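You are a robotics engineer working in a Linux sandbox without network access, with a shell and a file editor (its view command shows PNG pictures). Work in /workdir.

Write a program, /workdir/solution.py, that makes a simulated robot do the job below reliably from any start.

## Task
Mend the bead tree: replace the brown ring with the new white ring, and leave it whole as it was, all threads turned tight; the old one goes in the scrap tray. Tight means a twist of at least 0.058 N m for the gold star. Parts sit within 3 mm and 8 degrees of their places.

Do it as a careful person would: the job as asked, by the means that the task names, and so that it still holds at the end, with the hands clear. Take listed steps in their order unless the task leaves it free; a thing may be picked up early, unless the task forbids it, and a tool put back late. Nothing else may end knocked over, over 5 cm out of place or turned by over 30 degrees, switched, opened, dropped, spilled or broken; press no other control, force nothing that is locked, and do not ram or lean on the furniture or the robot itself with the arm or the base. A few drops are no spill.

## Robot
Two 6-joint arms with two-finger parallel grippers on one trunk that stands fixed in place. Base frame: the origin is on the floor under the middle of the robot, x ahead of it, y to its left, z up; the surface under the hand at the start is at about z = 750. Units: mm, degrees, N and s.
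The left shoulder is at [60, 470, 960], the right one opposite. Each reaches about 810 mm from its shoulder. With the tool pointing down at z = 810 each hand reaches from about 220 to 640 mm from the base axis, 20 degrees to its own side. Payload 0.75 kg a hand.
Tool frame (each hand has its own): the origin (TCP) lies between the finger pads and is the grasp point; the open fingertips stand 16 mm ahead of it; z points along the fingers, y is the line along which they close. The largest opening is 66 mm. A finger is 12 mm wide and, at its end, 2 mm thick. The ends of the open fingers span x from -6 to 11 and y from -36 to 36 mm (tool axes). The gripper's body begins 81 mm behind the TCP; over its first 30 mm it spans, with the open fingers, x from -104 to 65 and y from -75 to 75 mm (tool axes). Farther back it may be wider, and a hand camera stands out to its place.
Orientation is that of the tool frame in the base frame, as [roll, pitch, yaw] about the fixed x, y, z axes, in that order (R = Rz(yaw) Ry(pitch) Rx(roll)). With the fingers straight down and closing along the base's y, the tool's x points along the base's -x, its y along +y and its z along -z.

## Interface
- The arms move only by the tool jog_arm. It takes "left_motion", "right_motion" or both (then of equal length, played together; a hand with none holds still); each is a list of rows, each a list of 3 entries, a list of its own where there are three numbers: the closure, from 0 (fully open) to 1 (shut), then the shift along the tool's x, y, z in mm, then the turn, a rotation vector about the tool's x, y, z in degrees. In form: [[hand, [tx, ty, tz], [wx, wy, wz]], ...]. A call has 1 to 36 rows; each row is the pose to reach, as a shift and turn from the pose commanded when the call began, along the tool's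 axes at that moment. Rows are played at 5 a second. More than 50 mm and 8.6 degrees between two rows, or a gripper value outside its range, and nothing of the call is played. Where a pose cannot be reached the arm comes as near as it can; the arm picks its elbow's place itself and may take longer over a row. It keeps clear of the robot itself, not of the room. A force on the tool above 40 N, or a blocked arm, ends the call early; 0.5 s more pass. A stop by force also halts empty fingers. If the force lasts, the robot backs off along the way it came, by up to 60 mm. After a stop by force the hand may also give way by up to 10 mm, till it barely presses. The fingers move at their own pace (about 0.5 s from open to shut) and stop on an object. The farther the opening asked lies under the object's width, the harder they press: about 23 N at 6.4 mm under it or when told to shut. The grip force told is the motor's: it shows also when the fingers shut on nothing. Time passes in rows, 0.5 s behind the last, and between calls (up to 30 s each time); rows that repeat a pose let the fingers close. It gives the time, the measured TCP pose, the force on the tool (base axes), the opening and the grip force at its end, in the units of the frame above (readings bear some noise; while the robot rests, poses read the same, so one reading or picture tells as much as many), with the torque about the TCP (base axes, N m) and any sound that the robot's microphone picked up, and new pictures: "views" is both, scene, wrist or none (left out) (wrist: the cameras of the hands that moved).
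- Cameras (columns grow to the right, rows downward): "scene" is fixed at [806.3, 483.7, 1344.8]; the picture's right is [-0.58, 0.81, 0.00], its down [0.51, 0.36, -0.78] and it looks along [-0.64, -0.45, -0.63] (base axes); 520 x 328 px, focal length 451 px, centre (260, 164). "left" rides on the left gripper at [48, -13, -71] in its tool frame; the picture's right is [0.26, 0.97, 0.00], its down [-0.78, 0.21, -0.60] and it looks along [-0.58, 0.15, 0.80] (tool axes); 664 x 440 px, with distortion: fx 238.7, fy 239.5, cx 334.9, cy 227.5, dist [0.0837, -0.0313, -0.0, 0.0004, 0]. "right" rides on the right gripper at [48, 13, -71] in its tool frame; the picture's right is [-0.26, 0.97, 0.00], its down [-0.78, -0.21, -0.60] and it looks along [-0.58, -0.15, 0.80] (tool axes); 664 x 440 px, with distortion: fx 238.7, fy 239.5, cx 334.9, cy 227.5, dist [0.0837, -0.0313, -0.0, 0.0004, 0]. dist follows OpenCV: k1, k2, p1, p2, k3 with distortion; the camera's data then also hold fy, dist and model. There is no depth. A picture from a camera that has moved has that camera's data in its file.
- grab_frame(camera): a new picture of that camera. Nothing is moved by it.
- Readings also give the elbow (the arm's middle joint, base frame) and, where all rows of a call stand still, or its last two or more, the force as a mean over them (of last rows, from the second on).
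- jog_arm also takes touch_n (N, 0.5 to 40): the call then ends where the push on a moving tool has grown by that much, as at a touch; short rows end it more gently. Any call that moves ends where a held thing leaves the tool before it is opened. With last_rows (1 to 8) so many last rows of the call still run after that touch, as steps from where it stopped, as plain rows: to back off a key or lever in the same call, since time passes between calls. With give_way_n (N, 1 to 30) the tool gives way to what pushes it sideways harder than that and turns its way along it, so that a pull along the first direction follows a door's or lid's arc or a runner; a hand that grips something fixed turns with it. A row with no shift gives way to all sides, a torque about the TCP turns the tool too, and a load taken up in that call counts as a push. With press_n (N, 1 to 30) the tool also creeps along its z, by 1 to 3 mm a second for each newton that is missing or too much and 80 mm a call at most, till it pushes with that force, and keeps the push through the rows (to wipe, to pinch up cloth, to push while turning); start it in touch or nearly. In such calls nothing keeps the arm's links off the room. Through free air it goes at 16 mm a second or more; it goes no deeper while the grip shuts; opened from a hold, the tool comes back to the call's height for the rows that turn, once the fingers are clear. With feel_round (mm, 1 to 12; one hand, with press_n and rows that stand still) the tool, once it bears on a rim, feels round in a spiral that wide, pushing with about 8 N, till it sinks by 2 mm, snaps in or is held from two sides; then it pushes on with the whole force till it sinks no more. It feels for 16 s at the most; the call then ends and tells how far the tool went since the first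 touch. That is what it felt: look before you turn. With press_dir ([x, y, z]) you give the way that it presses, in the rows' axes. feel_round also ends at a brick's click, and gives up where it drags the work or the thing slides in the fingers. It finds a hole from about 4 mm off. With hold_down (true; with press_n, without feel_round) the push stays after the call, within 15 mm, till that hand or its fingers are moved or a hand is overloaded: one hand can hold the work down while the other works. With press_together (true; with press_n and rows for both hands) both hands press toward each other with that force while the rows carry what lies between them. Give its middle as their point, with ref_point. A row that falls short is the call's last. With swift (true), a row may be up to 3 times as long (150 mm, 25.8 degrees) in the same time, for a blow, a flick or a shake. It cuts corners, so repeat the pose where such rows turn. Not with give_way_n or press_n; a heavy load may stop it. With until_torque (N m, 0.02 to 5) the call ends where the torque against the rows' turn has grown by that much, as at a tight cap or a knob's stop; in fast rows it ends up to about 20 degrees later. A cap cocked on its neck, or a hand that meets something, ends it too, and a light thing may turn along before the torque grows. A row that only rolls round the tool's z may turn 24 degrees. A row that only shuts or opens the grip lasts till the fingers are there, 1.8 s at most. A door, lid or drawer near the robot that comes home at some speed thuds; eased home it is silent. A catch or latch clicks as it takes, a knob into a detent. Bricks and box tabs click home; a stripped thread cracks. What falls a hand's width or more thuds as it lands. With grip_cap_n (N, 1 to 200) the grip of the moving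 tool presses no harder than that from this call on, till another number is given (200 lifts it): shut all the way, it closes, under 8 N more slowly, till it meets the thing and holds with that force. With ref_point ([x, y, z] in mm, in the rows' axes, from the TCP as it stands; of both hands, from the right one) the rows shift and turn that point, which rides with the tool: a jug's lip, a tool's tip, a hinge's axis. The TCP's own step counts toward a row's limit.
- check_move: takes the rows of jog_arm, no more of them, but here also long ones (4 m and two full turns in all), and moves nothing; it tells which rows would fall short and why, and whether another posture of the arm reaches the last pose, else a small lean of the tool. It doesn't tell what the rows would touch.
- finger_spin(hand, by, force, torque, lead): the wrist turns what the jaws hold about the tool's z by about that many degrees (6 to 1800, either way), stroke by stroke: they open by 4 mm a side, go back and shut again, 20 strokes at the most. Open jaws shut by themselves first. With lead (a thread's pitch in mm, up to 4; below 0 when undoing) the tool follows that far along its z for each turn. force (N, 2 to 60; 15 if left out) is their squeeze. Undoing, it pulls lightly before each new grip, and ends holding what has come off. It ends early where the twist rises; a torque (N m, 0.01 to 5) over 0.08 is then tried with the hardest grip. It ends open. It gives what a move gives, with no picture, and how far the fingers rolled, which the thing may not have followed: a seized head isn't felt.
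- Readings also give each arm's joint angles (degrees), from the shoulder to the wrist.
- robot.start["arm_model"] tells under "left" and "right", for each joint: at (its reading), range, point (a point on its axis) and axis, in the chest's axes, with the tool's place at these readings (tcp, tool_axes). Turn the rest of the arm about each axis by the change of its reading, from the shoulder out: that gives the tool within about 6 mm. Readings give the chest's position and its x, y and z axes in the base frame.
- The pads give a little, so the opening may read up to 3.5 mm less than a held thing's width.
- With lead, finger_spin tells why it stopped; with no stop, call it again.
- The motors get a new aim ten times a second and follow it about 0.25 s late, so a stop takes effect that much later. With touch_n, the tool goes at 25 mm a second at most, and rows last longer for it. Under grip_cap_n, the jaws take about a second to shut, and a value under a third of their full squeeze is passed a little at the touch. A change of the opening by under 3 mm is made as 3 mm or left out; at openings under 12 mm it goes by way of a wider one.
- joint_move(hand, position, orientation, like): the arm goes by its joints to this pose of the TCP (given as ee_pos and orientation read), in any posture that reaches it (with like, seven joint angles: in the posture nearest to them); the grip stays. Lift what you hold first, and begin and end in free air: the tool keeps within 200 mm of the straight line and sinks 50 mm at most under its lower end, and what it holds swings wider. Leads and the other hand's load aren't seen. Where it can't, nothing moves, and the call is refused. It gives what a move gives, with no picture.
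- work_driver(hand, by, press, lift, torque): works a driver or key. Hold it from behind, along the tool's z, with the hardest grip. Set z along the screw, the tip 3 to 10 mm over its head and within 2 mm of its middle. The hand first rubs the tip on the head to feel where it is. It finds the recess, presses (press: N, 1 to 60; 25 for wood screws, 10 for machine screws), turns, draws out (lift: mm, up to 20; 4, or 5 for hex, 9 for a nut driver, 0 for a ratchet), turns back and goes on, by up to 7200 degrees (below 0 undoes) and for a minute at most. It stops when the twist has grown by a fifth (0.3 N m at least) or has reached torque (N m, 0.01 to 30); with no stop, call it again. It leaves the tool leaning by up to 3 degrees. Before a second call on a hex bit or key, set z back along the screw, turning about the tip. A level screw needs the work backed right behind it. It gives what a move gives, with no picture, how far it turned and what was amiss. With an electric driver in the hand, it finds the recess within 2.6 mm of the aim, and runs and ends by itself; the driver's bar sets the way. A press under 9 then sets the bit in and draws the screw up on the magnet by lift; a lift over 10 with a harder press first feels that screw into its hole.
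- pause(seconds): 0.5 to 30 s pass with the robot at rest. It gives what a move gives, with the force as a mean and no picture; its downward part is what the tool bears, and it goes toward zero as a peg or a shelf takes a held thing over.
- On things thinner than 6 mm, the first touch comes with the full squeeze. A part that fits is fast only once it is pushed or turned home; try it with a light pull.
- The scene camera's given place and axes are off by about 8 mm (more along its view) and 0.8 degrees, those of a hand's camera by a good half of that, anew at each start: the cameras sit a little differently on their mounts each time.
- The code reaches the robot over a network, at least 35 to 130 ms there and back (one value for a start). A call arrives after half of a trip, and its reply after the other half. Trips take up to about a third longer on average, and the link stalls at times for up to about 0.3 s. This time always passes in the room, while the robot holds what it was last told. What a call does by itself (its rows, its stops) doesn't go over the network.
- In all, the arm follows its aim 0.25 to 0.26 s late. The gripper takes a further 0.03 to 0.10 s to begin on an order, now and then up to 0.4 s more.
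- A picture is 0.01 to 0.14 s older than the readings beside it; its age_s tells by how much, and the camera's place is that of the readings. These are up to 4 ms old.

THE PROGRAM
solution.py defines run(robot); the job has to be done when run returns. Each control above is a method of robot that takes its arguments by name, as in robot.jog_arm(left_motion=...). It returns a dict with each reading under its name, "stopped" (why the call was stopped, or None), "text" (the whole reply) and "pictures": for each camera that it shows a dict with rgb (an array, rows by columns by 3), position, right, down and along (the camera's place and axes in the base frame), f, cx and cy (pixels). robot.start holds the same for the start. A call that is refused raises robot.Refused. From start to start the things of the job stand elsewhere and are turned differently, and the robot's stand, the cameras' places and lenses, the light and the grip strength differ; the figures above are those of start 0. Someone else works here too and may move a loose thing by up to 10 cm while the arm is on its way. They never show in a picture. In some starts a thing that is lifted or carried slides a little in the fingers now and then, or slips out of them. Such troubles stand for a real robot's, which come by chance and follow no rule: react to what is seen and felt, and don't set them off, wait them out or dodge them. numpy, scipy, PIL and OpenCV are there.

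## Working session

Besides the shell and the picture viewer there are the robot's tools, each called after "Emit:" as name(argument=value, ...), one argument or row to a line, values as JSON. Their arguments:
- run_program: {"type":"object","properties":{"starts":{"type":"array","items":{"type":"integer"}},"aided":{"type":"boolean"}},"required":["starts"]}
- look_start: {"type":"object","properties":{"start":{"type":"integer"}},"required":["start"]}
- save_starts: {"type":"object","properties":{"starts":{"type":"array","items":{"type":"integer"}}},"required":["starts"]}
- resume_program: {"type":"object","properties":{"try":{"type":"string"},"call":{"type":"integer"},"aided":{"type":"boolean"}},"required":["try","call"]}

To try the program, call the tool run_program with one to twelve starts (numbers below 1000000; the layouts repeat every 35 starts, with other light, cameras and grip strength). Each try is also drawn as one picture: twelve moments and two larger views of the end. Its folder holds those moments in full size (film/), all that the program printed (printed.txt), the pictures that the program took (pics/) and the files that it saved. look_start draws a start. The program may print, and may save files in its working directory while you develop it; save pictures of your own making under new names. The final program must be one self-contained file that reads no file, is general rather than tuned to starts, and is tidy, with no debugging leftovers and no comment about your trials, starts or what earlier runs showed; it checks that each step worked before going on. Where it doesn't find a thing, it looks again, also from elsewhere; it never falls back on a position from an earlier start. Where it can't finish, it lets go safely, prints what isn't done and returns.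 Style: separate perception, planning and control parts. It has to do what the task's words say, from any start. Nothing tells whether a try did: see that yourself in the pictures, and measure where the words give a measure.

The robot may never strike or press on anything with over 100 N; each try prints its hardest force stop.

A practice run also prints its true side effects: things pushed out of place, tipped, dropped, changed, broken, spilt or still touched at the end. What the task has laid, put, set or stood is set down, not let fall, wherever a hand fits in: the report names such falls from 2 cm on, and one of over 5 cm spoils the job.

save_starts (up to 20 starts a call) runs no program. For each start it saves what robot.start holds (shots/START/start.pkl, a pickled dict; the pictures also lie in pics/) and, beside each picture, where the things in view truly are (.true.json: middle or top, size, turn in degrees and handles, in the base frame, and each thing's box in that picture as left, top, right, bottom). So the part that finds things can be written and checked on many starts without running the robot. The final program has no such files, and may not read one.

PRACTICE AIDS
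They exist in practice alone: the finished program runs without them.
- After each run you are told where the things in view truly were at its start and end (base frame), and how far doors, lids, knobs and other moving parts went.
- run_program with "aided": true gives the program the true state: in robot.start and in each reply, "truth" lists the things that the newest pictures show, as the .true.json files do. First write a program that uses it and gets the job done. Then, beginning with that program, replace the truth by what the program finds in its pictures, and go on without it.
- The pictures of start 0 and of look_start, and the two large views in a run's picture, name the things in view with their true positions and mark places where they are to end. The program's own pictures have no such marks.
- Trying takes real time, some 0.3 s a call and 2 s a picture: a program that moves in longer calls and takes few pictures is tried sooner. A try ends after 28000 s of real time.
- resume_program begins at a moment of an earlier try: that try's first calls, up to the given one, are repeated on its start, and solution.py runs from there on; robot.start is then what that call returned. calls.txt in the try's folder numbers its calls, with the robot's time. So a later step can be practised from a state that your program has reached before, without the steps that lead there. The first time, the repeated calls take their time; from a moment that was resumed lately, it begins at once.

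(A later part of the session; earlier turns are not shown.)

```bash
cd /workdir; cat src/c_percep.py
```

```text
# ---------------------------------------------------------------------------
# Perception
# ---------------------------------------------------------------------------

def sample(image, pixels):
    pixels = np.asarray(pixels, np.float32)
    return cv2.remap(image, pixels[..., 0], pixels[..., 1], cv2.INTER_LINEAR,
                     borderMode=cv2.BORDER_REPLICATE)


def colour_maps(rgb):
    """How much each pixel is green, red, blue and gold (0 to 1), along a last axis."""
    hue, saturation, value = cv2.split(cv2.cvtColor(rgb / 255, cv2.COLOR_RGB2HSV))
    vivid = np.clip((saturation - 0.15) / 0.15, 0, 1) * np.clip((saturation * value - 0.04) / 0.06, 0, 1)
    return np.stack([vivid * np.clip((width - abs(wrap(hue - middle))) / 8, 0, 1)
                     for middle, width in ((143, 42), (354, 24), (224, 30), (47, 17))], axis=-1)


class View:
    """A picture with the table balanced to one grey, its lens, and its camera's pose."""

    TABLE_GREY = 150.0

    def __init__(self, picture, camera=None, fingers=()):
        self.focal = np.array([picture["f"], picture.get("fy", picture["f"])])
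        self.centre = np.array([picture["cx"], picture["cy"]])
        self.distortion = np.array(picture.get("dist", np.zeros(5)), float)
        if camera is None:
            axes = np.array([picture["right"], picture["down"], picture["along"]]).T
            camera = pose(Rotation.from_matrix(axes).as_matrix(), picture["position"])
        self.camera = camera
        self.fingers = list(fingers)
        rgb = picture["rgb"].astype(np.float32)
        coarse = rgb[::4, ::4].reshape(-1, 3)
        light = coarse.min(axis=1)
        table = np.median(coarse[light > 0.75 * np.percentile(light, 90)], axis=0)
        self.rgb = rgb * (self.TABLE_GREY / table)
        self.grey = self.rgb.mean(axis=2)
        self.tint = cv2.GaussianBlur(self.rgb - self.grey[..., None], (0, 0), 0.6)
        self.colours = colour_maps(cv2.GaussianBlur(self.rgb, (0, 0), 0.6))
        self.size = np.array(self.grey.shape[::-1])

    @property
    def eye(self):
        return self.camera[:3, 3]

    def project(self, points):
        local = apply(inverse(self.camera), points)
        flat = local[..., :2] / np.maximum(local[..., 2:], 1e-3)
        r2 = np.minimum((flat ** 2).sum(axis=-1, keepdims=True), 2.6)
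        k1, k2, p1, p2, k3 = self.distortion
        skew = 2 * flat * (flat @ [p2, p1])[..., None] + r2 * [p2, p1]
        return (flat * (1 + r2 * (k1 + r2 * (k2 + r2 * k3))) + skew) * self.focal + self.centre

    def rays(self, pixels):
        flat = cv2.undistortPoints(((pixels - self.centre) / self.focal).reshape(-1, 1, 2),
                                   np.eye(3), self.distortion).reshape(-1, 2)
        return unit(np.c_[flat, np.ones(len(flat))]) @ self.camera[:3, :3].T

    def inside(self, pixels, margin=0):
        return ((pixels >= margin) & (pixels <= self.size - 1 - margin)).all(axis=-1)

    def on_level(self, pixels, height):
        """Where the rays of these pixels meet a level plane."""
        rays = self.rays(np.asarray(pixels, float))
        return self.eye + rays * ((height - self.eye[2]) / np.minimum(rays[:, 2:], -1e-3))

    def pixels_per_mm(self, point):
        return self.focal[0] / apply(inverse(self.camera), point)[2]


def cast(bodies, eye, rays):
    """Depth, colour and number of the first solid that each ray meets among (shape, pose)s."""
    depth = np.full(len(rays), np.inf)
    colour = np.full(len(rays), GREY)
    solid = np.full(len(rays), -1)

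    def record(which, distance, number, hue):
        nearer = distance < depth[which]
        which = which[nearer]
        depth[which], colour[which] = distance[nearer], hue
        solid[which] = np.broadcast_to(number, nearer.shape)[nearer]

    for index, (shape, frame) in enumerate(bodies):
        origin, along = apply(inverse(frame), eye), rays @ frame[:3, :3]
        if len(shape.balls):
            to_balls = shape.balls - origin
            reach = along @ to_balls.T
            chord = shape.ball_radius ** 2 - (to_balls ** 2).sum(axis=1) + reach ** 2
            hits = np.where(chord > 0, reach - np.sqrt(np.maximum(chord, 0)), np.inf)
            record(np.arange(len(rays)), hits.min(axis=1), 100 * index + hits.argmin(axis=1),
                   shape.ball_colour)
        for k, hull in enumerate(shape.hulls):
            to_hull = hull.middle - origin
            which = np.flatnonzero(to_hull @ to_hull - (along @ to_hull) ** 2 < hull.radius ** 2)
            slope = along[which] @ hull.planes[:, :3].T
            crossing = -(hull.planes[:, :3] @ origin + hull.planes[:, 3]) / (slope + 1e-12)
            enter = np.where(slope < 0, crossing, -np.inf).max(axis=1)
            leave = np.where(slope >= 0, crossing, np.inf).min(axis=1)
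            record(which, np.where((enter < leave) & (enter > 0), enter, np.inf),
                   100 * index + 50 + k, hull.colour)
    return depth, colour, solid


def outline(shape, frame, eye, spacing=1.2):
    """Points on the outlines of a shape's solids, their outward directions and solid numbers."""
    origin = apply(inverse(frame), eye)
    points, outward, solid = [], [], []
    if len(shape.balls):
        sight = unit(shape.balls - origin)
        across = unit(np.cross(sight, [0.6, 0.8, 0.01]))
        ring = circle(1.0, int(2 * np.pi * shape.ball_radius / spacing))
        out = ring[:, :1, None] * across + ring[:, 1:2, None] * np.cross(sight, across)
        points.append((shape.balls + out * shape.ball_radius).reshape(-1, 3))
        outward.append(out.reshape(-1, 3))
        solid.append(np.tile(np.arange(len(shape.balls)), len(ring)))
    for k, hull in enumerate(shape.hulls):
        facing = hull.planes[:, :3] @ origin + hull.planes[:, 3] > 0
        edges = hull.edges[facing[hull.edge_faces[:, 0]] != facing[hull.edge_faces[:, 1]]]
        span = edges[:, 1] - edges[:, 0]
        counts = (np.linalg.norm(span, axis=1) / spacing + 0.7).astype(int)
        if not counts.sum():
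            continue
        which = np.repeat(np.arange(len(edges)), counts)
        part = np.concatenate([(np.arange(n) + 0.5) / n for n in counts if n])
        on_edge = edges[which, 0] + span[which] * part[:, None]
        out = unit(np.cross(span[which], on_edge - origin))
        points.append(on_edge)
        outward.append(out * np.sign(((on_edge - hull.middle) * out).sum(axis=1))[:, None])
        solid.append(np.full(len(on_edge), 50 + k))
    return apply(frame, np.vstack(points)), np.vstack(outward) @ frame[:3, :3].T, np.concatenate(solid)


def image_normals(view, points, outward):
    """Pixels of outline points and the outline's unit normals there."""
    pixels = view.project(points)
    tangent = view.project(points + 0.05 * np.cross(outward, unit(points - view.eye))) - pixels
    normals = unit(tangent[:, ::-1] * [1, -1])
    sense = ((view.project(points + 0.05 * outward) - pixels) * normals).sum(axis=1)
    return pixels, normals * np.sign(sense)[:, None]


def falling_edges(profiles, steps):
    """Place and strength of the steepest fall in each row, sampled at half pixels."""
    fall = profiles[:, :-4] - profiles[:, 4:]
    steps = steps[2:-2]
    peak = np.clip((fall * (1 - 0.4 * (steps / steps[-1]) ** 2)).argmax(axis=1), 1, len(steps) - 2)
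    before, at, after = (fall[np.arange(len(fall)), peak + k] for k in (-1, 0, 1))
    nudge = np.clip(0.5 * (before - after) / np.minimum(before - 2 * at + after, -1e-6), -1, 1)
    return steps[peak] + 0.5 * nudge, at


@dataclass
class Edges:
    """Visible outline points of some bodies and how far off each is seen in the picture."""
    points: np.ndarray
    normals: np.ndarray
    body: np.ndarray
    offset: np.ndarray
    found: np.ndarray

    def match(self, body=None, within=0.8):
        """Share of the expected outline that the picture confirms."""
        chosen = np.ones(len(self.body), bool) if body is None else self.body == body
        return float((self.found & (abs(self.offset) < within))[chosen].sum() / max(chosen.sum(), 12))


def seek_edges(view, bodies, others, reach):
    """Look for the colour edges of bodies within reach pixels; others only hide or back them."""
    parts = [outline(shape, frame, view.eye) for shape, frame in bodies]
    points, outward = (np.vstack([part[k] for part in parts]) for k in (0, 1))
    solid = np.concatenate([100 * i + part[2] for i, part in enumerate(parts)])
    pixels, normals = image_normals(view, points, outward)
    scene = list(bodies) + list(others) + view.fingers
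    _, front, first = cast(scene, view.eye, view.rays(pixels - 1.2 * normals))
    depth, back, _ = cast(scene, view.eye, view.rays(pixels + 1.2 * normals))
    contrast = TINTS[front] - TINTS[back]
    keep = ((first == solid) & (depth > np.linalg.norm(points - view.eye, axis=1) - 1.5)
            & (np.linalg.norm(contrast, axis=1) > 40) & view.inside(pixels, 4))
    points, pixels, normals, contrast = points[keep], pixels[keep], normals[keep], contrast[keep]
    if not keep.any():
        return Edges(points, normals, solid[keep], np.zeros(0), np.zeros(0, bool))
    steps = np.arange(-reach - 1, reach + 1.01, 0.5)
    tints = sample(view.tint, pixels[:, None] + steps[:, None] * normals[:, None])
    profiles = (tints * contrast[:, None]).sum(axis=2) / (contrast ** 2).sum(axis=1)[:, None]
    offset, strength = falling_edges(profiles, steps)
    return Edges(points, normals, solid[keep] // 100, offset, strength > 0.12)


@dataclass
class Fit:
    """Pose of a group of parts, the parts as (shape, pose in the group), and the evidence."""
    frame: np.ndarray
    parts: list
    edges: Edges

    @property
    def at(self):
        return self.frame[:3, 3]

    @property
    def axis(self):
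        return self.frame[:3, 2]

    @property
    def bodies(self):
        return [(shape, self.frame @ place) for shape, place in self.parts]

    @property
    def match(self):
        return self.edges.match()


def refine(view, frame, parts, others=(), spread=(8, 8, 8, 4, 4, 30), play=0.0, reaches=(4, 3, 2, 1.5, 1.5)):
    """Fit a group's pose, and each part's place in it, to the colour edges in a view.

    spread is how far the pose may plausibly be from the given one, in the group's own axes;
    play is the same for each part's x, y, z and spin.
    """
    start, parts, count = frame, list(parts), len(parts)
    slack = np.r_[spread, np.broadcast_to(play, (count, 4)).ravel()]
    stiffness = 1 / np.maximum(slack, 1e-3) ** 2
    own = np.zeros(4 * count)
    for reach in reaches:
        edges = seek_edges(view, [(shape, frame @ place) for shape, place in parts], others, reach)
        points, normals, body, offset = (a[edges.found] for a in (
            edges.points, edges.normals, edges.body, edges.offset))
        if len(points) < 8:
            break
        axes, pixels = frame[:3, :3].T, view.project(points)
        pull = np.stack([((view.project(points + 0.01 * a) - pixels) * normals).sum(axis=1)
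                         for a in axes], axis=1) / 0.01
        twist = np.radians(np.cross(apply(inverse(frame), points), pull))
        each = (body[:, None] == np.arange(count))[..., None] * np.c_[pull, twist[:, 2]][:, None]
        jacobian = np.c_[pull, twist, each.reshape(len(points), -1)]
        moved = inverse(start) @ frame
        drift, step = np.r_[moved[:3, 3], turn_of(moved), own], np.zeros(len(slack))
        for scale in (reach, reach / 2, reach / 3, reach / 4, reach / 4):
            weight = 4 / (1 + ((jacobian @ step - offset) / scale) ** 2)
            step = np.linalg.solve(jacobian.T @ (jacobian * weight[:, None]) + np.diag(stiffness),
                                   jacobian.T @ (weight * offset) - stiffness * drift)
        frame = frame @ pose(turn(step[3:6]), step[:3])
        parts = [(shape, shift(x, y, z) @ place @ spin(a))
                 for (shape, place), (x, y, z, a) in zip(parts, step[6:].reshape(-1, 4))]
        own += step[6:]
    return Fit(frame, parts, seek_edges(view, [(s, frame @ p) for s, p in parts], others, 1.5))


def slide(view, frame, parts, others=(), reach=15.0, depths=(0,)):
    """Shift a group by up to reach mm across the view to where its colours match best.

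    Returns the pose and the share of its colours that is seen there.
    """
    best, sight = (-np.inf, frame, 0.0), unit(frame[:3, 3] - view.eye)
    for depth in depths:
        trial = shift(*(depth * sight)) @ frame
        bodies = [(shape, trial @ place) for shape, place in parts]
        rim = view.project(np.vstack([outline(s, f, view.eye, 3.0)[0] for s, f in bodies]))
        low, high = np.floor(rim.min(axis=0)) - 5, np.ceil(rim.max(axis=0)) + 5
        if (high - low).max() > 400 or not view.inside(rim).any():
            continue
        grid = np.stack(np.meshgrid(np.arange(low[0], high[0]), np.arange(low[1], high[1])), axis=-1)
        _, colour, solid = cast(bodies + list(others) + view.fingers, view.eye, view.rays(grid))
        own = (solid >= 0) & (solid < 100 * len(bodies))
        template = np.where(colour[:, None] == VIVID, 1.0, -0.5)
        template[solid < 0, VIVID.index(RED)] = 0
        template *= np.where(own, ~np.isin(colour, (BROWN, DULL)), solid < 0)[:, None]
        template = template.reshape(*grid.shape[:2], 4).astype(np.float32)
        margin = int(reach * view.pixels_per_mm(trial[:3, 3])) + 1
        window = np.stack(np.meshgrid(np.arange(low[0] - margin, high[0] + margin),
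                                      np.arange(low[1] - margin, high[1] + margin)), axis=-1)
        seen = sample(view.colours, window) * view.inside(window)[..., None].astype(np.float32)
        scores, area = cv2.matchTemplate(seen, template, cv2.TM_CCORR), (template > 0).sum()
        row, column = np.unravel_index(scores.argmax(), scores.shape)
        if scores.max() - 0.4 * area > best[0]:
            middle = trial[:3, 3] + trial[:3, 2] * np.mean([place[2, 3] for _, place in parts])
            ray = view.rays(view.project(middle) + [column - margin, row - margin])[0]
            step = view.eye + ray * np.linalg.norm(middle - view.eye) - middle
            best = (scores.max() - 0.4 * area, shift(*step) @ trial, scores.max() / max(area, 30))
    return best[1:]


def best_spins(view, frame, parts, others=()):
    """Spin each part of a group about its axis to where its outline matches best."""
    def spun(share):
        return [(shape, place @ spin(share * shape.period)) for shape, place in parts]

    shares = np.arange(8) / 8
    scores = []
    for share in shares:
        edges = seek_edges(view, [(s, frame @ p) for s, p in spun(share)], others, 3)
        scores.append([edges.match(k, 1.0) + edges.match(k, 2.0) for k in range(len(parts))])
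    return [spun(shares[best])[k] for k, best in enumerate(np.argmax(scores, axis=0))]


def nominal_mount(side):
    """The hand camera's pose in the tool frame, by design."""
    s = 1 if side == "left" else -1
    axes = np.array([[0.2555 * s, 0.9668, 0], [-0.7763, 0.2052 * s, -0.5962], [-0.5764, 0.1523 * s, 0.8029]])
    return pose(Rotation.from_matrix(axes.T).as_matrix(), (48.0, -13.0 * s, -71.0))


def finger_bodies(tool, opening):
    return [(shape, tool @ shift(y=side * opening / 2)) for side, shape in FINGERS.items()]


def find_mount(pictures, side):
    """The camera's true pose in the tool frame from (picture, opening)s that show the fingertips.

    Returns it with the share of the fingers' outline that was confirmed.
    """
    nominal = nominal_mount(side)
    views = [View(picture, nominal) for picture, _ in pictures]

    def mount(x):
        return pose(turn(x[3:]) @ nominal[:3, :3], nominal[:3, 3] + x[:3])

    def tips(view, opening):
        parts = [outline(shape, frame, view.eye, 0.8) for shape, frame in finger_bodies(np.eye(4), opening)]
        points, outward = (np.vstack([part[k] for part in parts]) for k in (0, 1))
        return points[points[:, 2] > TIP_Z - 20], outward[points[:, 2] > TIP_Z - 20]

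    grid = np.stack(np.meshgrid(*[np.arange(-15, 15.1, 1.5)] * 3), axis=-1).reshape(-1, 3)
    scores = np.zeros(len(grid))
    for view, (_, opening) in zip(views, pictures):
        points, outward = (a[::3] for a in tips(view, opening))
        _, normals = image_normals(view, points, outward)
        pixels = view.project(points - grid[:, None])
        soft = np.minimum(cv2.GaussianBlur(view.grey, (0, 0), 1.5), 100)
        scores += (sample(soft, pixels + 3 * normals) - sample(soft, pixels - 3 * normals)).mean(axis=1)
    x = np.r_[grid[scores.argmax()], 0, 0, 0]
    for reach in (5, 3, 2):
        seen, expected = [], 0
        for view, (_, opening) in zip(views, pictures):
            view.camera = mount(x)
            points, outward = tips(view, opening)
            pixels, normals = image_normals(view, points, outward)
            steps = np.arange(-reach - 1, reach + 1.01, 0.5)
            offset, strength = falling_edges(
                -sample(view.grey, pixels[:, None] + steps[:, None] * normals[:, None]), steps)
            clear = strength > 12
            seen.append((points[clear], (pixels + offset[:, None] * normals)[clear], normals[clear]))
            expected += len(points)

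        def misfit(x):
            for view in views:
                view.camera = mount(x)
            return np.concatenate([((view.project(points) - pixels) * normals).sum(axis=1)
                                   for view, (points, pixels, normals) in zip(views, seen)] + [x[3:]])

        result = least_squares(misfit, x, loss="soft_l1", f_scale=0.3)
        x = result.x
    return mount(x), float((abs(result.fun) < 0.7).sum() / expected)


class Overhead:
    """A view redrawn as seen from straight above, true to scale for things at one height."""

    CELL = 2.0
    GRID = np.stack(np.meshgrid(np.arange(100.0, 800.0, CELL), np.arange(-500.0, 600.0, CELL),
                                indexing="ij"), axis=-1)

    def __init__(self, view, height):
        points = np.dstack([self.GRID, np.full(self.GRID.shape[:2], height)])
        local = apply(inverse(view.camera), points)
        self.view, self.pixels = view, view.project(points)
        self.seen = view.inside(self.pixels, 2) & (1.55 * local[..., 2] > np.hypot(local[..., 0], local[..., 1]))
        self.grey = self.redraw(view.grey / view.TABLE_GREY)
        self.colours = dict(zip(VIVID, cv2.split(self.redraw(view.colours))))

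    def redraw(self, image):
        drawn = sample(image, self.pixels)
        drawn[~self.seen] = 0
        return drawn

    def mean(self, layer, outer, inner=-1.0):
        """Mean of a layer over the ring between these radii round each cell."""
        steps = np.arange(-(outer // self.CELL), outer // self.CELL + 1) * self.CELL
        radius = np.hypot(*np.meshgrid(steps, steps))
        kernel = ((radius <= outer) & (radius > inner)).astype(np.float32)
        return cv2.filter2D(layer.astype(np.float32), -1, kernel / kernel.sum(), borderType=cv2.BORDER_CONSTANT)

    def peaks(self, scores, least, count=4):
        """The best (score, place)s of a layer, 30 mm apart at least."""
        scores, found = scores.copy(), []
        while len(found) < count and scores.max() >= least:
            place = self.GRID.reshape(-1, 2)[scores.argmax()]
            found.append((float(scores.max()), place))
            scores[np.linalg.norm(self.GRID - place, axis=2) < 30] = -1
        return found


def spot_rings(view, ring, table):
    """(score, place)s where this ring seems to lie on the table."""
    above = Overhead(view, table + RING_HEIGHT)
    disc, gold = ring.hulls[0].radius, above.colours[GOLD]
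    if ring.ball_colour in VIVID:
        beads = 2 * above.mean(above.colours[ring.ball_colour], disc + 7, disc + 1)
    else:
        plain = above.seen * (1 - sum(above.colours[colour] for colour in (GREEN, RED, BLUE)))
        light = above.mean(above.grey, disc + 7, disc + 2) / np.maximum(
            above.mean(np.minimum(above.grey, 1), disc + 20, disc + 12), 0.3)
        beads = above.mean(plain, disc + 7, disc + 1) * (0.5 + 4 * (light - 0.7) * (1 if ring is WHITE_RING else -1))
    spill = above.mean(gold, disc + 14, disc + (9 if ring is BROWN_RING else 4))
    scores = (above.mean(gold, disc - 1) - 3 * spill) * np.clip(beads, 0, 1)
    return above.peaks(cv2.GaussianBlur(scores, (0, 0), 0.7), 0.45)


def spot_trees(view, parts, table):
    """(score, pose)s where a tree of these parts seems to stand, the best first."""
    above, found = Overhead(view, table - TABLE_LEVEL), []
    green = above.mean(above.colours[GREEN], 30) - above.mean(above.colours[GREEN], 60, 45)
    for _, place in above.peaks(green, 0.04, 6):
        frame, score = slide(view, shift(*place, table - TABLE_LEVEL), parts, reach=35)
        at = view.on_level(view.project(frame[:3, 3]), table - TABLE_LEVEL)[0]
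        found.append((score, shift(*at)))
    return sorted((f for f in found if f[0] > 0.3), key=lambda f: -f[0])


def spot_stars(view, table):
    """(score, place)s of small gold things without beads round them."""
    above = Overhead(view, table + 15)
    gold, beads = above.colours[GOLD], sum(above.colours[colour] for colour in (GREEN, RED, BLUE))
    scores = 1.5 * above.mean(gold, 9) - 3 * above.mean(gold, 30, 15) - 3 * above.mean(beads, 18)
    return above.peaks(scores, 0.3)


def spot_tray(view, table):
    """The pose of the red tray's floor (x along its length), or None; it may be partly hidden."""
    above, best = Overhead(view, table + TRAY_RIM - 4), (0.3, None)
    red = above.colours[RED]
    plain = ((above.grey > 0.5) & (sum(above.colours.values()) < 0.1)).astype(np.float32)
    cells = np.stack(np.meshgrid(*[np.arange(-42, 43) * above.CELL] * 2, indexing="ij"), axis=-1)
    for heading in range(0, 180, 6):
        outside = (abs(cells @ turn([0, 0, heading])[:2, :2]) - np.array(TRAY_SIZE) / 2).max(axis=-1)
        within = np.clip(0.5 - outside / above.CELL, 0, 1).astype(np.float32)
        border = (1 - within) * (outside < 14)
        scores = (cv2.filter2D(red - 0.7 * plain, -1, within, borderType=cv2.BORDER_CONSTANT)
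                  + cv2.filter2D(0.1 * plain - red, -1, border, borderType=cv2.BORDER_CONSTANT)) / within.sum()
        if scores.max() > best[0]:
            place = above.GRID.reshape(-1, 2)[scores.argmax()]
            best = (scores.max(), shift(*place, table + TRAY_FLOOR) @ spin(heading))
    return best[1]


class Clearance:
    """How far each place on the table lies from anything that isn't plain table in a view."""

    def __init__(self, view, table, ignored=None, radius=0.0):
        above = Overhead(view, table)
        shade = cv2.GaussianBlur(np.log(view.grey + 10), (0, 0), 1.0)
        slope = np.hypot(cv2.Sobel(shade, -1, 1, 0), cv2.Sobel(shade, -1, 0, 1)) / 8
        tint = np.linalg.norm(view.tint, axis=2) / (view.grey + 10)
        plain = (above.grey > 0.5) & (above.redraw(slope) < 0.045) & (above.redraw(tint) < 0.16)
        if ignored is not None:
            plain |= np.linalg.norm(above.GRID - ignored, axis=2) < radius
        marks = cv2.morphologyEx((~plain).astype(np.uint8), cv2.MORPH_CLOSE, np.ones((3, 3)))
        _, labels, stats, _ = cv2.connectedComponentsWithStats(marks)
        free = (marks == 0) | (stats[labels, cv2.CC_STAT_AREA] <= 20)
        _, labels, stats, _ = cv2.connectedComponentsWithStats(free.astype(np.uint8), connectivity=4)
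        largest = np.argmax(np.r_[-1, stats[1:, cv2.CC_STAT_AREA]])
        self.map = cv2.distanceTransform((free & (labels == largest)).astype(np.uint8), cv2.DIST_L2, 5) * above.CELL

    def at(self, points):
        cells = np.round((np.asarray(points)[..., :2] - Overhead.GRID[0, 0]) / Overhead.CELL).astype(int)
        cells = np.clip(cells, 0, np.array(self.map.shape) - 1)
        return self.map[cells[..., 0], cells[..., 1]]


def fit_loose(view, shape, at, reach=12.0):
    """Fit a ring or the star that stands level near a point, at whatever turn."""
    parts, fits = [(shape, np.eye(4))], []
    for heading in range(0, 180, 30) if shape is STAR else (0,):
        frame, _ = slide(view, shift(*at) @ spin(heading), parts, reach=reach, depths=(-8, 0, 8))
        frame = frame @ best_spins(view, frame, parts)[0][1] if shape.ball_colour in VIVID else frame
        fits.append(refine(view, frame, parts, spread=(5, 5, 5, 2, 2, 20)))
    return max(fits, key=lambda fit: fit.match)


class Tree:
    """What is on the rod, from the bottom up, and where the whole stands."""

    def __init__(self, frame):
        rings = (BASE_RING, BROWN_RING, RED_RING, BLUE_RING, TOP_RING)
        self.frame = frame
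        self.parts = [(ring, shift(z=RING_HEIGHT * k)) for k, ring in enumerate(rings)]
        self.parts.append((STAR, shift(z=STAR_SEAT)))

    @property
    def at(self):
        return self.frame[:3, 3]

    @property
    def top(self):
        return self.parts[-1][0]

    @property
    def top_frame(self):
        return self.frame @ self.parts[-1][1]

    @property
    def model(self):
        """The parts as they look, with the rod where it shows."""
        shown = [(covered(shape), place) for shape, place in self.parts[:-1]] + self.parts[-1:]
        return shown if self.top is STAR else shown + [(ROD, np.eye(4))]

    @property
    def bodies(self):
        return [(shape, self.frame @ place) for shape, place in self.model]

    def on_rod(self, height):
        return apply(self.frame, [0, 0, height])

    def survey(self, view, reach, tilt):
        """Fit the tree and the places of its parts to a clear view."""
        frame, _ = slide(view, self.frame, self.model, reach=reach, depths=(-reach / 2, 0, reach / 2))
        parts = [(shape, shift(z=place[2, 3]) @ pose(place[:3, :3])) for shape, place in self.model]
        play = [(0.3, 0.3, 1.5, 10) if shape is STAR else (0, 0, 0, 0) if shape is ROD else (0.5, 0.5, 0, 10)
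                for shape, _ in parts]
        spread = (8, 8, 8, tilt, tilt, 0)
        frame = refine(view, frame, best_spins(view, frame, parts), (), spread, (0, 0, 0, 10)).frame
        return refine(view, frame, best_spins(view, frame, parts), (), spread, play)

    def track(self, view, others=(), reach=0.0):
        """Fit the upright tree as one piece to a view in which other bodies hide some of it."""
        frames = [self.frame] + ([slide(view, self.frame, self.model, others, reach)[0]] if reach else [])
        play = [(0, 0, 0, 8 if shape is STAR else 0) for shape, _ in self.model]
        fits = [refine(view, frame, self.model, others, (4, 4, 1.5, 0, 0, 5), play, (3, 2, 1.5, 1.5))
                for frame in frames]
        return max(fits, key=lambda fit: fit.match)

    def turn_star(self, degrees):
        """Take note that the star was turned clockwise, down its thread."""
        place = self.parts[-1][1]
        height = np.clip(place[2, 3] - PITCH * degrees / 360, STAR_SEAT, STAR_FREE)
        self.parts[-1] = STAR, shift(z=height) @ spin(heading_of(place) - degrees)

    def accept(self, fit):
        self.frame = fit.frame
        self.parts = [(shape, place) for (shape, _), (_, place) in zip(self.parts, fit.parts)]
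```

```bash
cd /workdir; cat src/d_control.py src/e_plan.py
```

```text
# ---------------------------------------------------------------------------
# Control
# ---------------------------------------------------------------------------

DOWN = np.diag([-1.0, 1.0, -1.0])
FULL_OPENING = 66.0
FINGERTIPS = np.array([0.0, 0.0, TIP_Z])
JOINTS = [0, 1, 3, 4, 5, 6]


class Trouble(Exception):
    """The job cannot be finished."""


class Mishap(Exception):
    """A step went wrong and may be tried again."""


class Arm:
    """Kinematics of one arm, from the model that the robot gives."""

    def __init__(self, start, side):
        model, chest = start["arm_model"][side], np.array(start["chest position"], float)
        self.home = np.array(model["at"], float)[JOINTS]
        self.limits = np.array(model["range"], float)[JOINTS]
        self.axes = unit(np.array(model["axis"])[JOINTS])
        self.points = np.array(model["point"])[JOINTS] + chest
        self.tool = pose(Rotation.from_matrix(np.array(model["tool_axes"]).T).as_matrix(),
                         np.array(model["tcp"]) + chest)
        self.shoulder, elbow, wrist = self.points[1], self.points[2], self.points[4]
        self.span = np.linalg.norm(elbow - self.shoulder) + np.linalg.norm(wrist - elbow)
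        self.wrist_in_tool = apply(inverse(self.tool), wrist)

    def forward(self, angles):
        """Tool pose and its change (mm, degrees) for each degree of each joint."""
        frame, axes, points = np.eye(4), [], []
        rotations = turn(self.axes * (angles - self.home)[:, None])
        for axis, point, rot in zip(self.axes, self.points, rotations):
            axes.append(frame[:3, :3] @ axis)
            points.append(apply(frame, point))
            frame = frame @ pose(rot, point - rot @ point)
        tool = frame @ self.tool
        levers = np.radians(np.cross(axes, tool[:3, 3] - np.array(points)))
        return tool, np.vstack([levers.T, np.array(axes).T])

    def solve(self, target, angles):
        angles = np.array(angles, float)
        for _ in range(40):
            tool, jacobian = self.forward(angles)
            error = pose_error(tool, target)
            if abs(error).max() < 0.005:
                break
            step = np.linalg.solve(jacobian.T @ jacobian + 1e-3 * np.eye(6), jacobian.T @ error)
            angles += step * min(1.0, 15 / abs(step).max())
            angles[2] = max(angles[2], 13.0)
        return angles

    def spare_reach(self, target):
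        """How much farther (mm) the arm could stretch at this tool pose."""
        return self.span - np.linalg.norm(apply(target, self.wrist_in_tool) - self.shoulder)


def pose_error(now, target):
    return np.r_[target[:3, 3] - now[:3, 3], turn_of(target[:3, :3] @ now[:3, :3].T)]


class Hand:
    """One arm with its gripper and camera.

    Poses are the tool's as read, turned by the lean that the camera has shown it to have.
    Friction holds each joint until its command leads by DEAD_BAND; moves allow for that.
    """

    DEAD_BAND = np.array([0.27, 0.54, 0.36, 0.08, 0.08, 0.22])
    STIFFNESS = np.array([4.1, 3.5])        # of shoulder and elbow, N m for each degree of lead
    ROLL_LIMIT = 170.0
    SPARE_REACH = 10.0      # a straighter arm reads its own friction as a great force

    def __init__(self, robot, side):
        self.robot, self.side = robot, side
        self.arm = Arm(robot.start, side)
        self.mount = nominal_mount(side)
        self.lean = np.eye(3)
        self.closure = 0.0
        self.take_in(robot.start)
        self.aim = self.angles.copy()       # the joint angles that are commanded

    def take_in(self, reply):
        """Keep a reply's readings; the joint angles are sharpened by the finer pose reading."""
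        self.reply = reply
        self.reading = pose(Rotation.from_euler("xyz", reply[f"{self.side}_orientation"],
                                                degrees=True).as_matrix(), reply[f"{self.side}_ee_pos"])
        self.opening = float(reply[f"{self.side}_width"])
        angles = np.array(reply[f"{self.side}_joint angles"], float)[JOINTS]
        tool, jacobian = self.arm.forward(angles)
        weight = np.array([1, 1, 1, 3, 3, 3.0])
        jacobian = jacobian * weight[:, None]
        self.angles = angles + np.linalg.solve(jacobian.T @ jacobian + 9 * np.eye(6),
                                               jacobian.T @ (pose_error(tool, self.reading) * weight))

    @property
    def pose(self):
        return pose(self.lean @ self.reading[:3, :3], self.reading[:3, 3])

    @property
    def roll_angle(self):
        return self.angles[5]

    def as_read(self, target):
        return pose(self.lean.T @ target[:3, :3], target[:3, 3])

    def picture(self):
        return self.robot.grab_frame(camera=self.side)["pictures"][self.side]

    def look(self):
        return View(self.picture(), self.pose @ self.mount, finger_bodies(self.pose, self.opening))

    def spare_reach(self, target):
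        return self.arm.spare_reach(self.as_read(target))

    def within_reach(self, target, point=FINGERTIPS, hinge=None):
        """A pose leant about a point of the tool (and a given axis) until the arm reaches it."""
        pivot = apply(target, point)
        axis = unit(np.cross(UP, self.arm.shoulder - pivot))
        if hinge is not None:
            axis = hinge * np.sign(hinge @ axis)
        for angle in np.arange(0, 45, 0.25):
            leant = shift(*pivot) @ pose(turn(angle * axis)) @ shift(*-pivot) @ target
            if self.spare_reach(leant) >= self.SPARE_REACH:
                return leant
        raise Trouble("a place is out of reach")

    def play(self, rows, **options):
        """Send rows; a stop that wasn't asked for is a mishap."""
        self.take_in(self.robot.jog_arm(**{f"{self.side}_motion": rows}, **options))
        stopped = self.reply["stopped"]
        if stopped:
            self.aim = self.angles.copy()
            if "until_torque" not in options:
                raise Mishap(stopped)
        return bool(stopped)

    def command(self, aims):
        """Take the joint commands through these aims, one a row."""
        origin = inverse(self.arm.forward(self.aim)[0])
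        steps = [origin @ self.arm.forward(aim)[0] for aim in aims]
        self.play([[self.closure, step[:3, 3].tolist(), turn_of(step).tolist()] for step in steps])
        self.aim = np.clip(aims[-1], self.angles - 5, self.angles + 5)

    def follow(self, path):
        """Go through joint angles, each joint led by its dead band in the way that it goes."""
        band = self.DEAD_BAND * (0.8 if len(path) > 2 else 1.0)     # a joint under way sticks less
        lead, leads = np.zeros(6), []
        for step in np.diff(path, axis=0):
            going = (abs(step) > 1e-3) & (abs(path - path[0]).max(axis=0) > 0.025)
            lead = np.where(going, np.sign(step) * band, lead)
            leads.append(lead)
        aims = list(path[1:] + leads)
        self.command([path[0] + leads[0]] + aims if len(aims) > 1 else aims)
        self.aim += 0.7 * (lead != 0) * (self.angles + lead - self.aim)

    def line(self, target, pace):
        """Joint angles along the straight way to a pose, rolling the way that the wrist can."""
        start, goal = self.arm.forward(self.angles)[0], self.as_read(target)
        way = goal[:3, 3] - self.reading[:3, 3]
        swing = turn_of(aligning(self.reading[:3, 2], goal[:3, 2]))
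        shortest = turn_of(self.reading[:3, :3].T @ turn(-swing) @ goal[:3, :3])[2]
        for twist in (shortest, shortest - np.copysign(360, shortest)):
            count = int(max(np.linalg.norm(way) / pace, np.linalg.norm([*swing, twist]) / 6.5)) + 1
            path = [self.angles]
            for share in np.arange(1, count + 1) / count:
                rot = turn(share * swing) @ start[:3, :3] @ turn([0, 0, share * twist])
                path.append(self.arm.solve(pose(rot, start[:3, 3] + share * way), path[-1]))
            if abs(path[-1][5]) < self.ROLL_LIMIT + 4:
        raise Mishap("the wrist cannot turn that far")

    def move(self, target, pace=25.0):
        """Go straight to a pose, pace mm a row."""
        target = self.within_reach(target)
        path = self.line(target, pace)
        while len(path) > 35:
            self.follow(path[:31])
            path = self.line(target, pace)
        self.follow(path)

    def rest(self, rows=1):
        """Bring the commands back to where the joints are, so that nothing creeps or pushes."""
        self.command([self.angles] * rows)

    def jacobian(self, point):
        jacobian = self.arm.forward(self.angles)[1]
        jacobian[:3] += np.radians(np.cross(jacobian[3:].T, self.reading[:3, :3] @ point)).T
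        return jacobian

    def settle(self, target, across=0.7, along=1.2, tilt=1.0):
        """Nudge the fingertips to within these mm, and the tool's axes to within tilt, of a pose."""
        target = self.within_reach(target)
        for _ in range(12):
            error = np.r_[apply(target, FINGERTIPS) - apply(self.pose, FINGERTIPS), pose_error(self.pose, target)[3:]]
            if np.linalg.norm(error[:2]) < across and abs(error[2]) < along and abs(error[3:]).max() < tilt:
                return
            if np.linalg.norm(error[:3]) > 6 or np.linalg.norm(error[3:]) > 3:
                self.move(target, 8.0)
            else:
                self.follow(np.array([self.angles, self.angles + 0.8 * self.nudge(error)]))

    def nudge(self, error):
        """The joint steps that best undo an error of the fingertips with few joints moving."""
        weight = np.array([1, 1, 0.7, 0.6, 0.6, 0.3])
        jacobian, error = self.jacobian(FINGERTIPS) * weight[:, None], error * weight
        unsteady = 0.07 ** 2 * (jacobian ** 2).sum(axis=0)
        best = (error @ error, np.zeros(6))
        for choice in range(1, 64):
            used = np.flatnonzero([choice >> k & 1 for k in range(6)])
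            part = jacobian[:, used]
            step = np.zeros(6)
            step[used] = np.linalg.solve(part.T @ part + 0.05 * np.eye(len(used)), part.T @ error)
            cost = ((jacobian @ step - error) ** 2).sum() + 0.5 * unsteady[used].sum()
            best = min(best, (cost, step), key=lambda option: option[0])
        return best[1]

    def lower(self, point, goal, step=1.5, give=4.5):
        """Go on down in small steps, the wrist steering a point of the tool toward a goal.

        Returns whether it got there; if not, something bears it and the command lies give mm deeper.
        """
        expected = apply(self.pose, point)[2]
        while True:
            error = goal - apply(self.pose, point)
            expected = min(expected, goal[2] - error[2] + 1)
            if error[2] > -0.4 or goal[2] - error[2] - expected > give:
                return error[2] > -0.4
            drop = np.clip(-error[2], 0.7, step)
            expected -= drop
            jacobian = self.jacobian(point)
            steps = np.linalg.solve(jacobian.T @ jacobian + 1e-3 * np.eye(6), -drop * jacobian[2])
            steps[3:5] += np.linalg.solve(jacobian[:2, 3:5], 0.7 * np.clip(error[:2], -2, 2))
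            self.command([self.aim + steps])

    def bear_down(self, force):
        """Press straight down on what the fingers hold, each joint led by its share of the load."""
        levers = -np.degrees(self.arm.forward(self.angles)[1][2, 1:3]) / 1000
        lead = np.r_[0, force * levers / self.STIFFNESS + [1.3 * self.DEAD_BAND[1], 0], 0, 0, 0]
        self.command([self.angles + share * lead for share in (0.35, 0.7, 1.0)])

    def jaws(self, opening):
        self.closure = float(np.clip(1 - opening / FULL_OPENING, 0, 1))
        self.rest(3)

    def roll(self, degrees, pace=22.0, **options):
        """Turn the last joint alone, clockwise as seen from the wrist; tells whether a twist ended it."""
        count = int(abs(degrees) / pace) + 1
        stopped = self.play([[self.closure, [0, 0, 0], [0, 0, degrees * (k + 1) / count]] for k in range(count)],
                            **options)
        if not stopped:
            self.aim[5] -= degrees
        return stopped

    def roll_to_yaw(self, yaw):
        angle = wrap(self.roll_angle + yaw - heading_of(self.pose))
        if abs(angle - self.roll_angle) > 3:
            self.roll(self.roll_angle - angle)
# ---------------------------------------------------------------------------
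# Planning
# ---------------------------------------------------------------------------

TABLE_HEIGHT = 750.0
TRAVEL_HEIGHT = 145.0       # of the TCP over the table: clear of the whole tree
OVERVIEW_HEIGHT = 250.0
RING_GRIP = np.array([2.5, 0.0, TIP_Z - 2.5])       # where a held ring's middle lies in the tool
STAR_GRIP = np.array([0.0, 0.0, TIP_Z + 15.0])      # where the held star's foot lies


def down(at, yaw=0.0, point=(0, 0, 0)):
    """The tool pointing straight down, with this point of it at a place."""
    return pose(turn([0, 0, yaw]) @ DOWN, at) @ shift(*-np.asarray(point, float))


def underside(shape):
    return np.array([0.0, 0.0, 0.0 if shape is STAR else -RING_HEIGHT / 2])


def placing(held, point, at, yaw=0.0):
    """The tool pose that holds a part (pose held in the tool) level, with a point of it at a place."""
    rot = turn([0, 0, yaw]) @ DOWN
    rot = aligning(rot @ held[:3, 2], UP) @ rot
    return pose(rot, at - rot @ apply(held, point))


def pulled_in(hand, target, spare=25.0):
    """A pose brought toward the shoulder until the arm reaches it without leaning."""
    inward = shift(*5 * unit((hand.arm.shoulder - target[:3, 3]) * [1, 1, 0]))
    for _ in range(120):
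        if hand.spare_reach(target) >= spare:
            break
        target = inward @ target
    return target


def overview_pose(hand, place, table):
    """A pose from which the hand's camera sees the table round a place."""
    return pulled_in(hand, down([max(place[0] - 10, 250.0), place[1], table + OVERVIEW_HEIGHT]))


def parking_spot(hand, clearance, tree, table):
    """The bare place nearest to the tree that has room for the fingers and is easy to reach."""
    places = Overhead.GRID[::2, ::2].reshape(-1, 2)
    away = np.linalg.norm(places - tree.at[:2], axis=1)
    stretch = np.linalg.norm(places - hand.arm.shoulder[:2], axis=1)
    room = clearance.at(places)
    usable = (away > 110) & (stretch > 260) & (stretch < hand.arm.span - 40) & (room > 42)
    if not usable.any():
        return None
    cost = away + 8 * np.maximum(60 - room, 0)
    return np.r_[places[usable][cost[usable].argmin()], table]


def fits_wrist(hand, at, yaw):
    """Whether the last joint can take this yaw over a place, with some play left."""
    toward = np.asarray(at)[:2] - hand.arm.shoulder[:2]
    return abs(wrap(yaw - np.degrees(np.arctan2(toward[1], toward[0])))) < hand.ROLL_LIMIT - 15


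def clear_of_tree(tool, tree):
    """How far the camera and the gripper's body stay from the tree's axis, or above its top."""
    body = [[x, y, -81] for x in (-104, -60, -20, 20, 65) for y in (-75, -35, 0, 35, 75)]
    camera = [[x, y, -55] for x in (30, 50, 70) for y in (-35, 0, 35)]
    points = apply(tool, body + camera) - tree.at
    top = STAR_SEAT + 33 if tree.top is STAR else ROD_TOP
    return float(np.maximum(np.linalg.norm(points[:, :2], axis=1) - 20, 3 * (points[:, 2] - top)).min())


def ring_grip_yaw(hand, clearance, tree, ring, at):
    """The yaw at which open fingers best fit round a ring on the table."""
    def cost(yaw):
        upright = down(at, yaw, RING_GRIP)
        tool = hand.within_reach(upright, RING_GRIP)
        tips = [[TIP_X, side * (ring.width / 2 + out), TIP_Z] for side in (1, -1) for out in (12, 22)]
        crowding = max(18 - clearance.at(apply(tool, tips)).min(), 0) + max(25 - clear_of_tree(tool, tree), 0)
        return 10 * crowding + 400 * abs(tool[2, 1]) + 0.2 * abs(yaw)

    return min((yaw for yaw in range(-180, 180, 10) if fits_wrist(hand, at, yaw)), key=cost)


def flat_grip_yaw(hand, at, heading, tree):
    """Of the two yaws that close the fingers along the same line, the one that suits better."""
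    def cost(yaw):
        return 10 * max(25 - clear_of_tree(hand.within_reach(down(at, yaw, FINGERTIPS)), tree), 0) + 0.2 * abs(yaw)

    return min((yaw for yaw in (wrap(heading), wrap(heading + 180)) if fits_wrist(hand, at, yaw)), key=cost)
```

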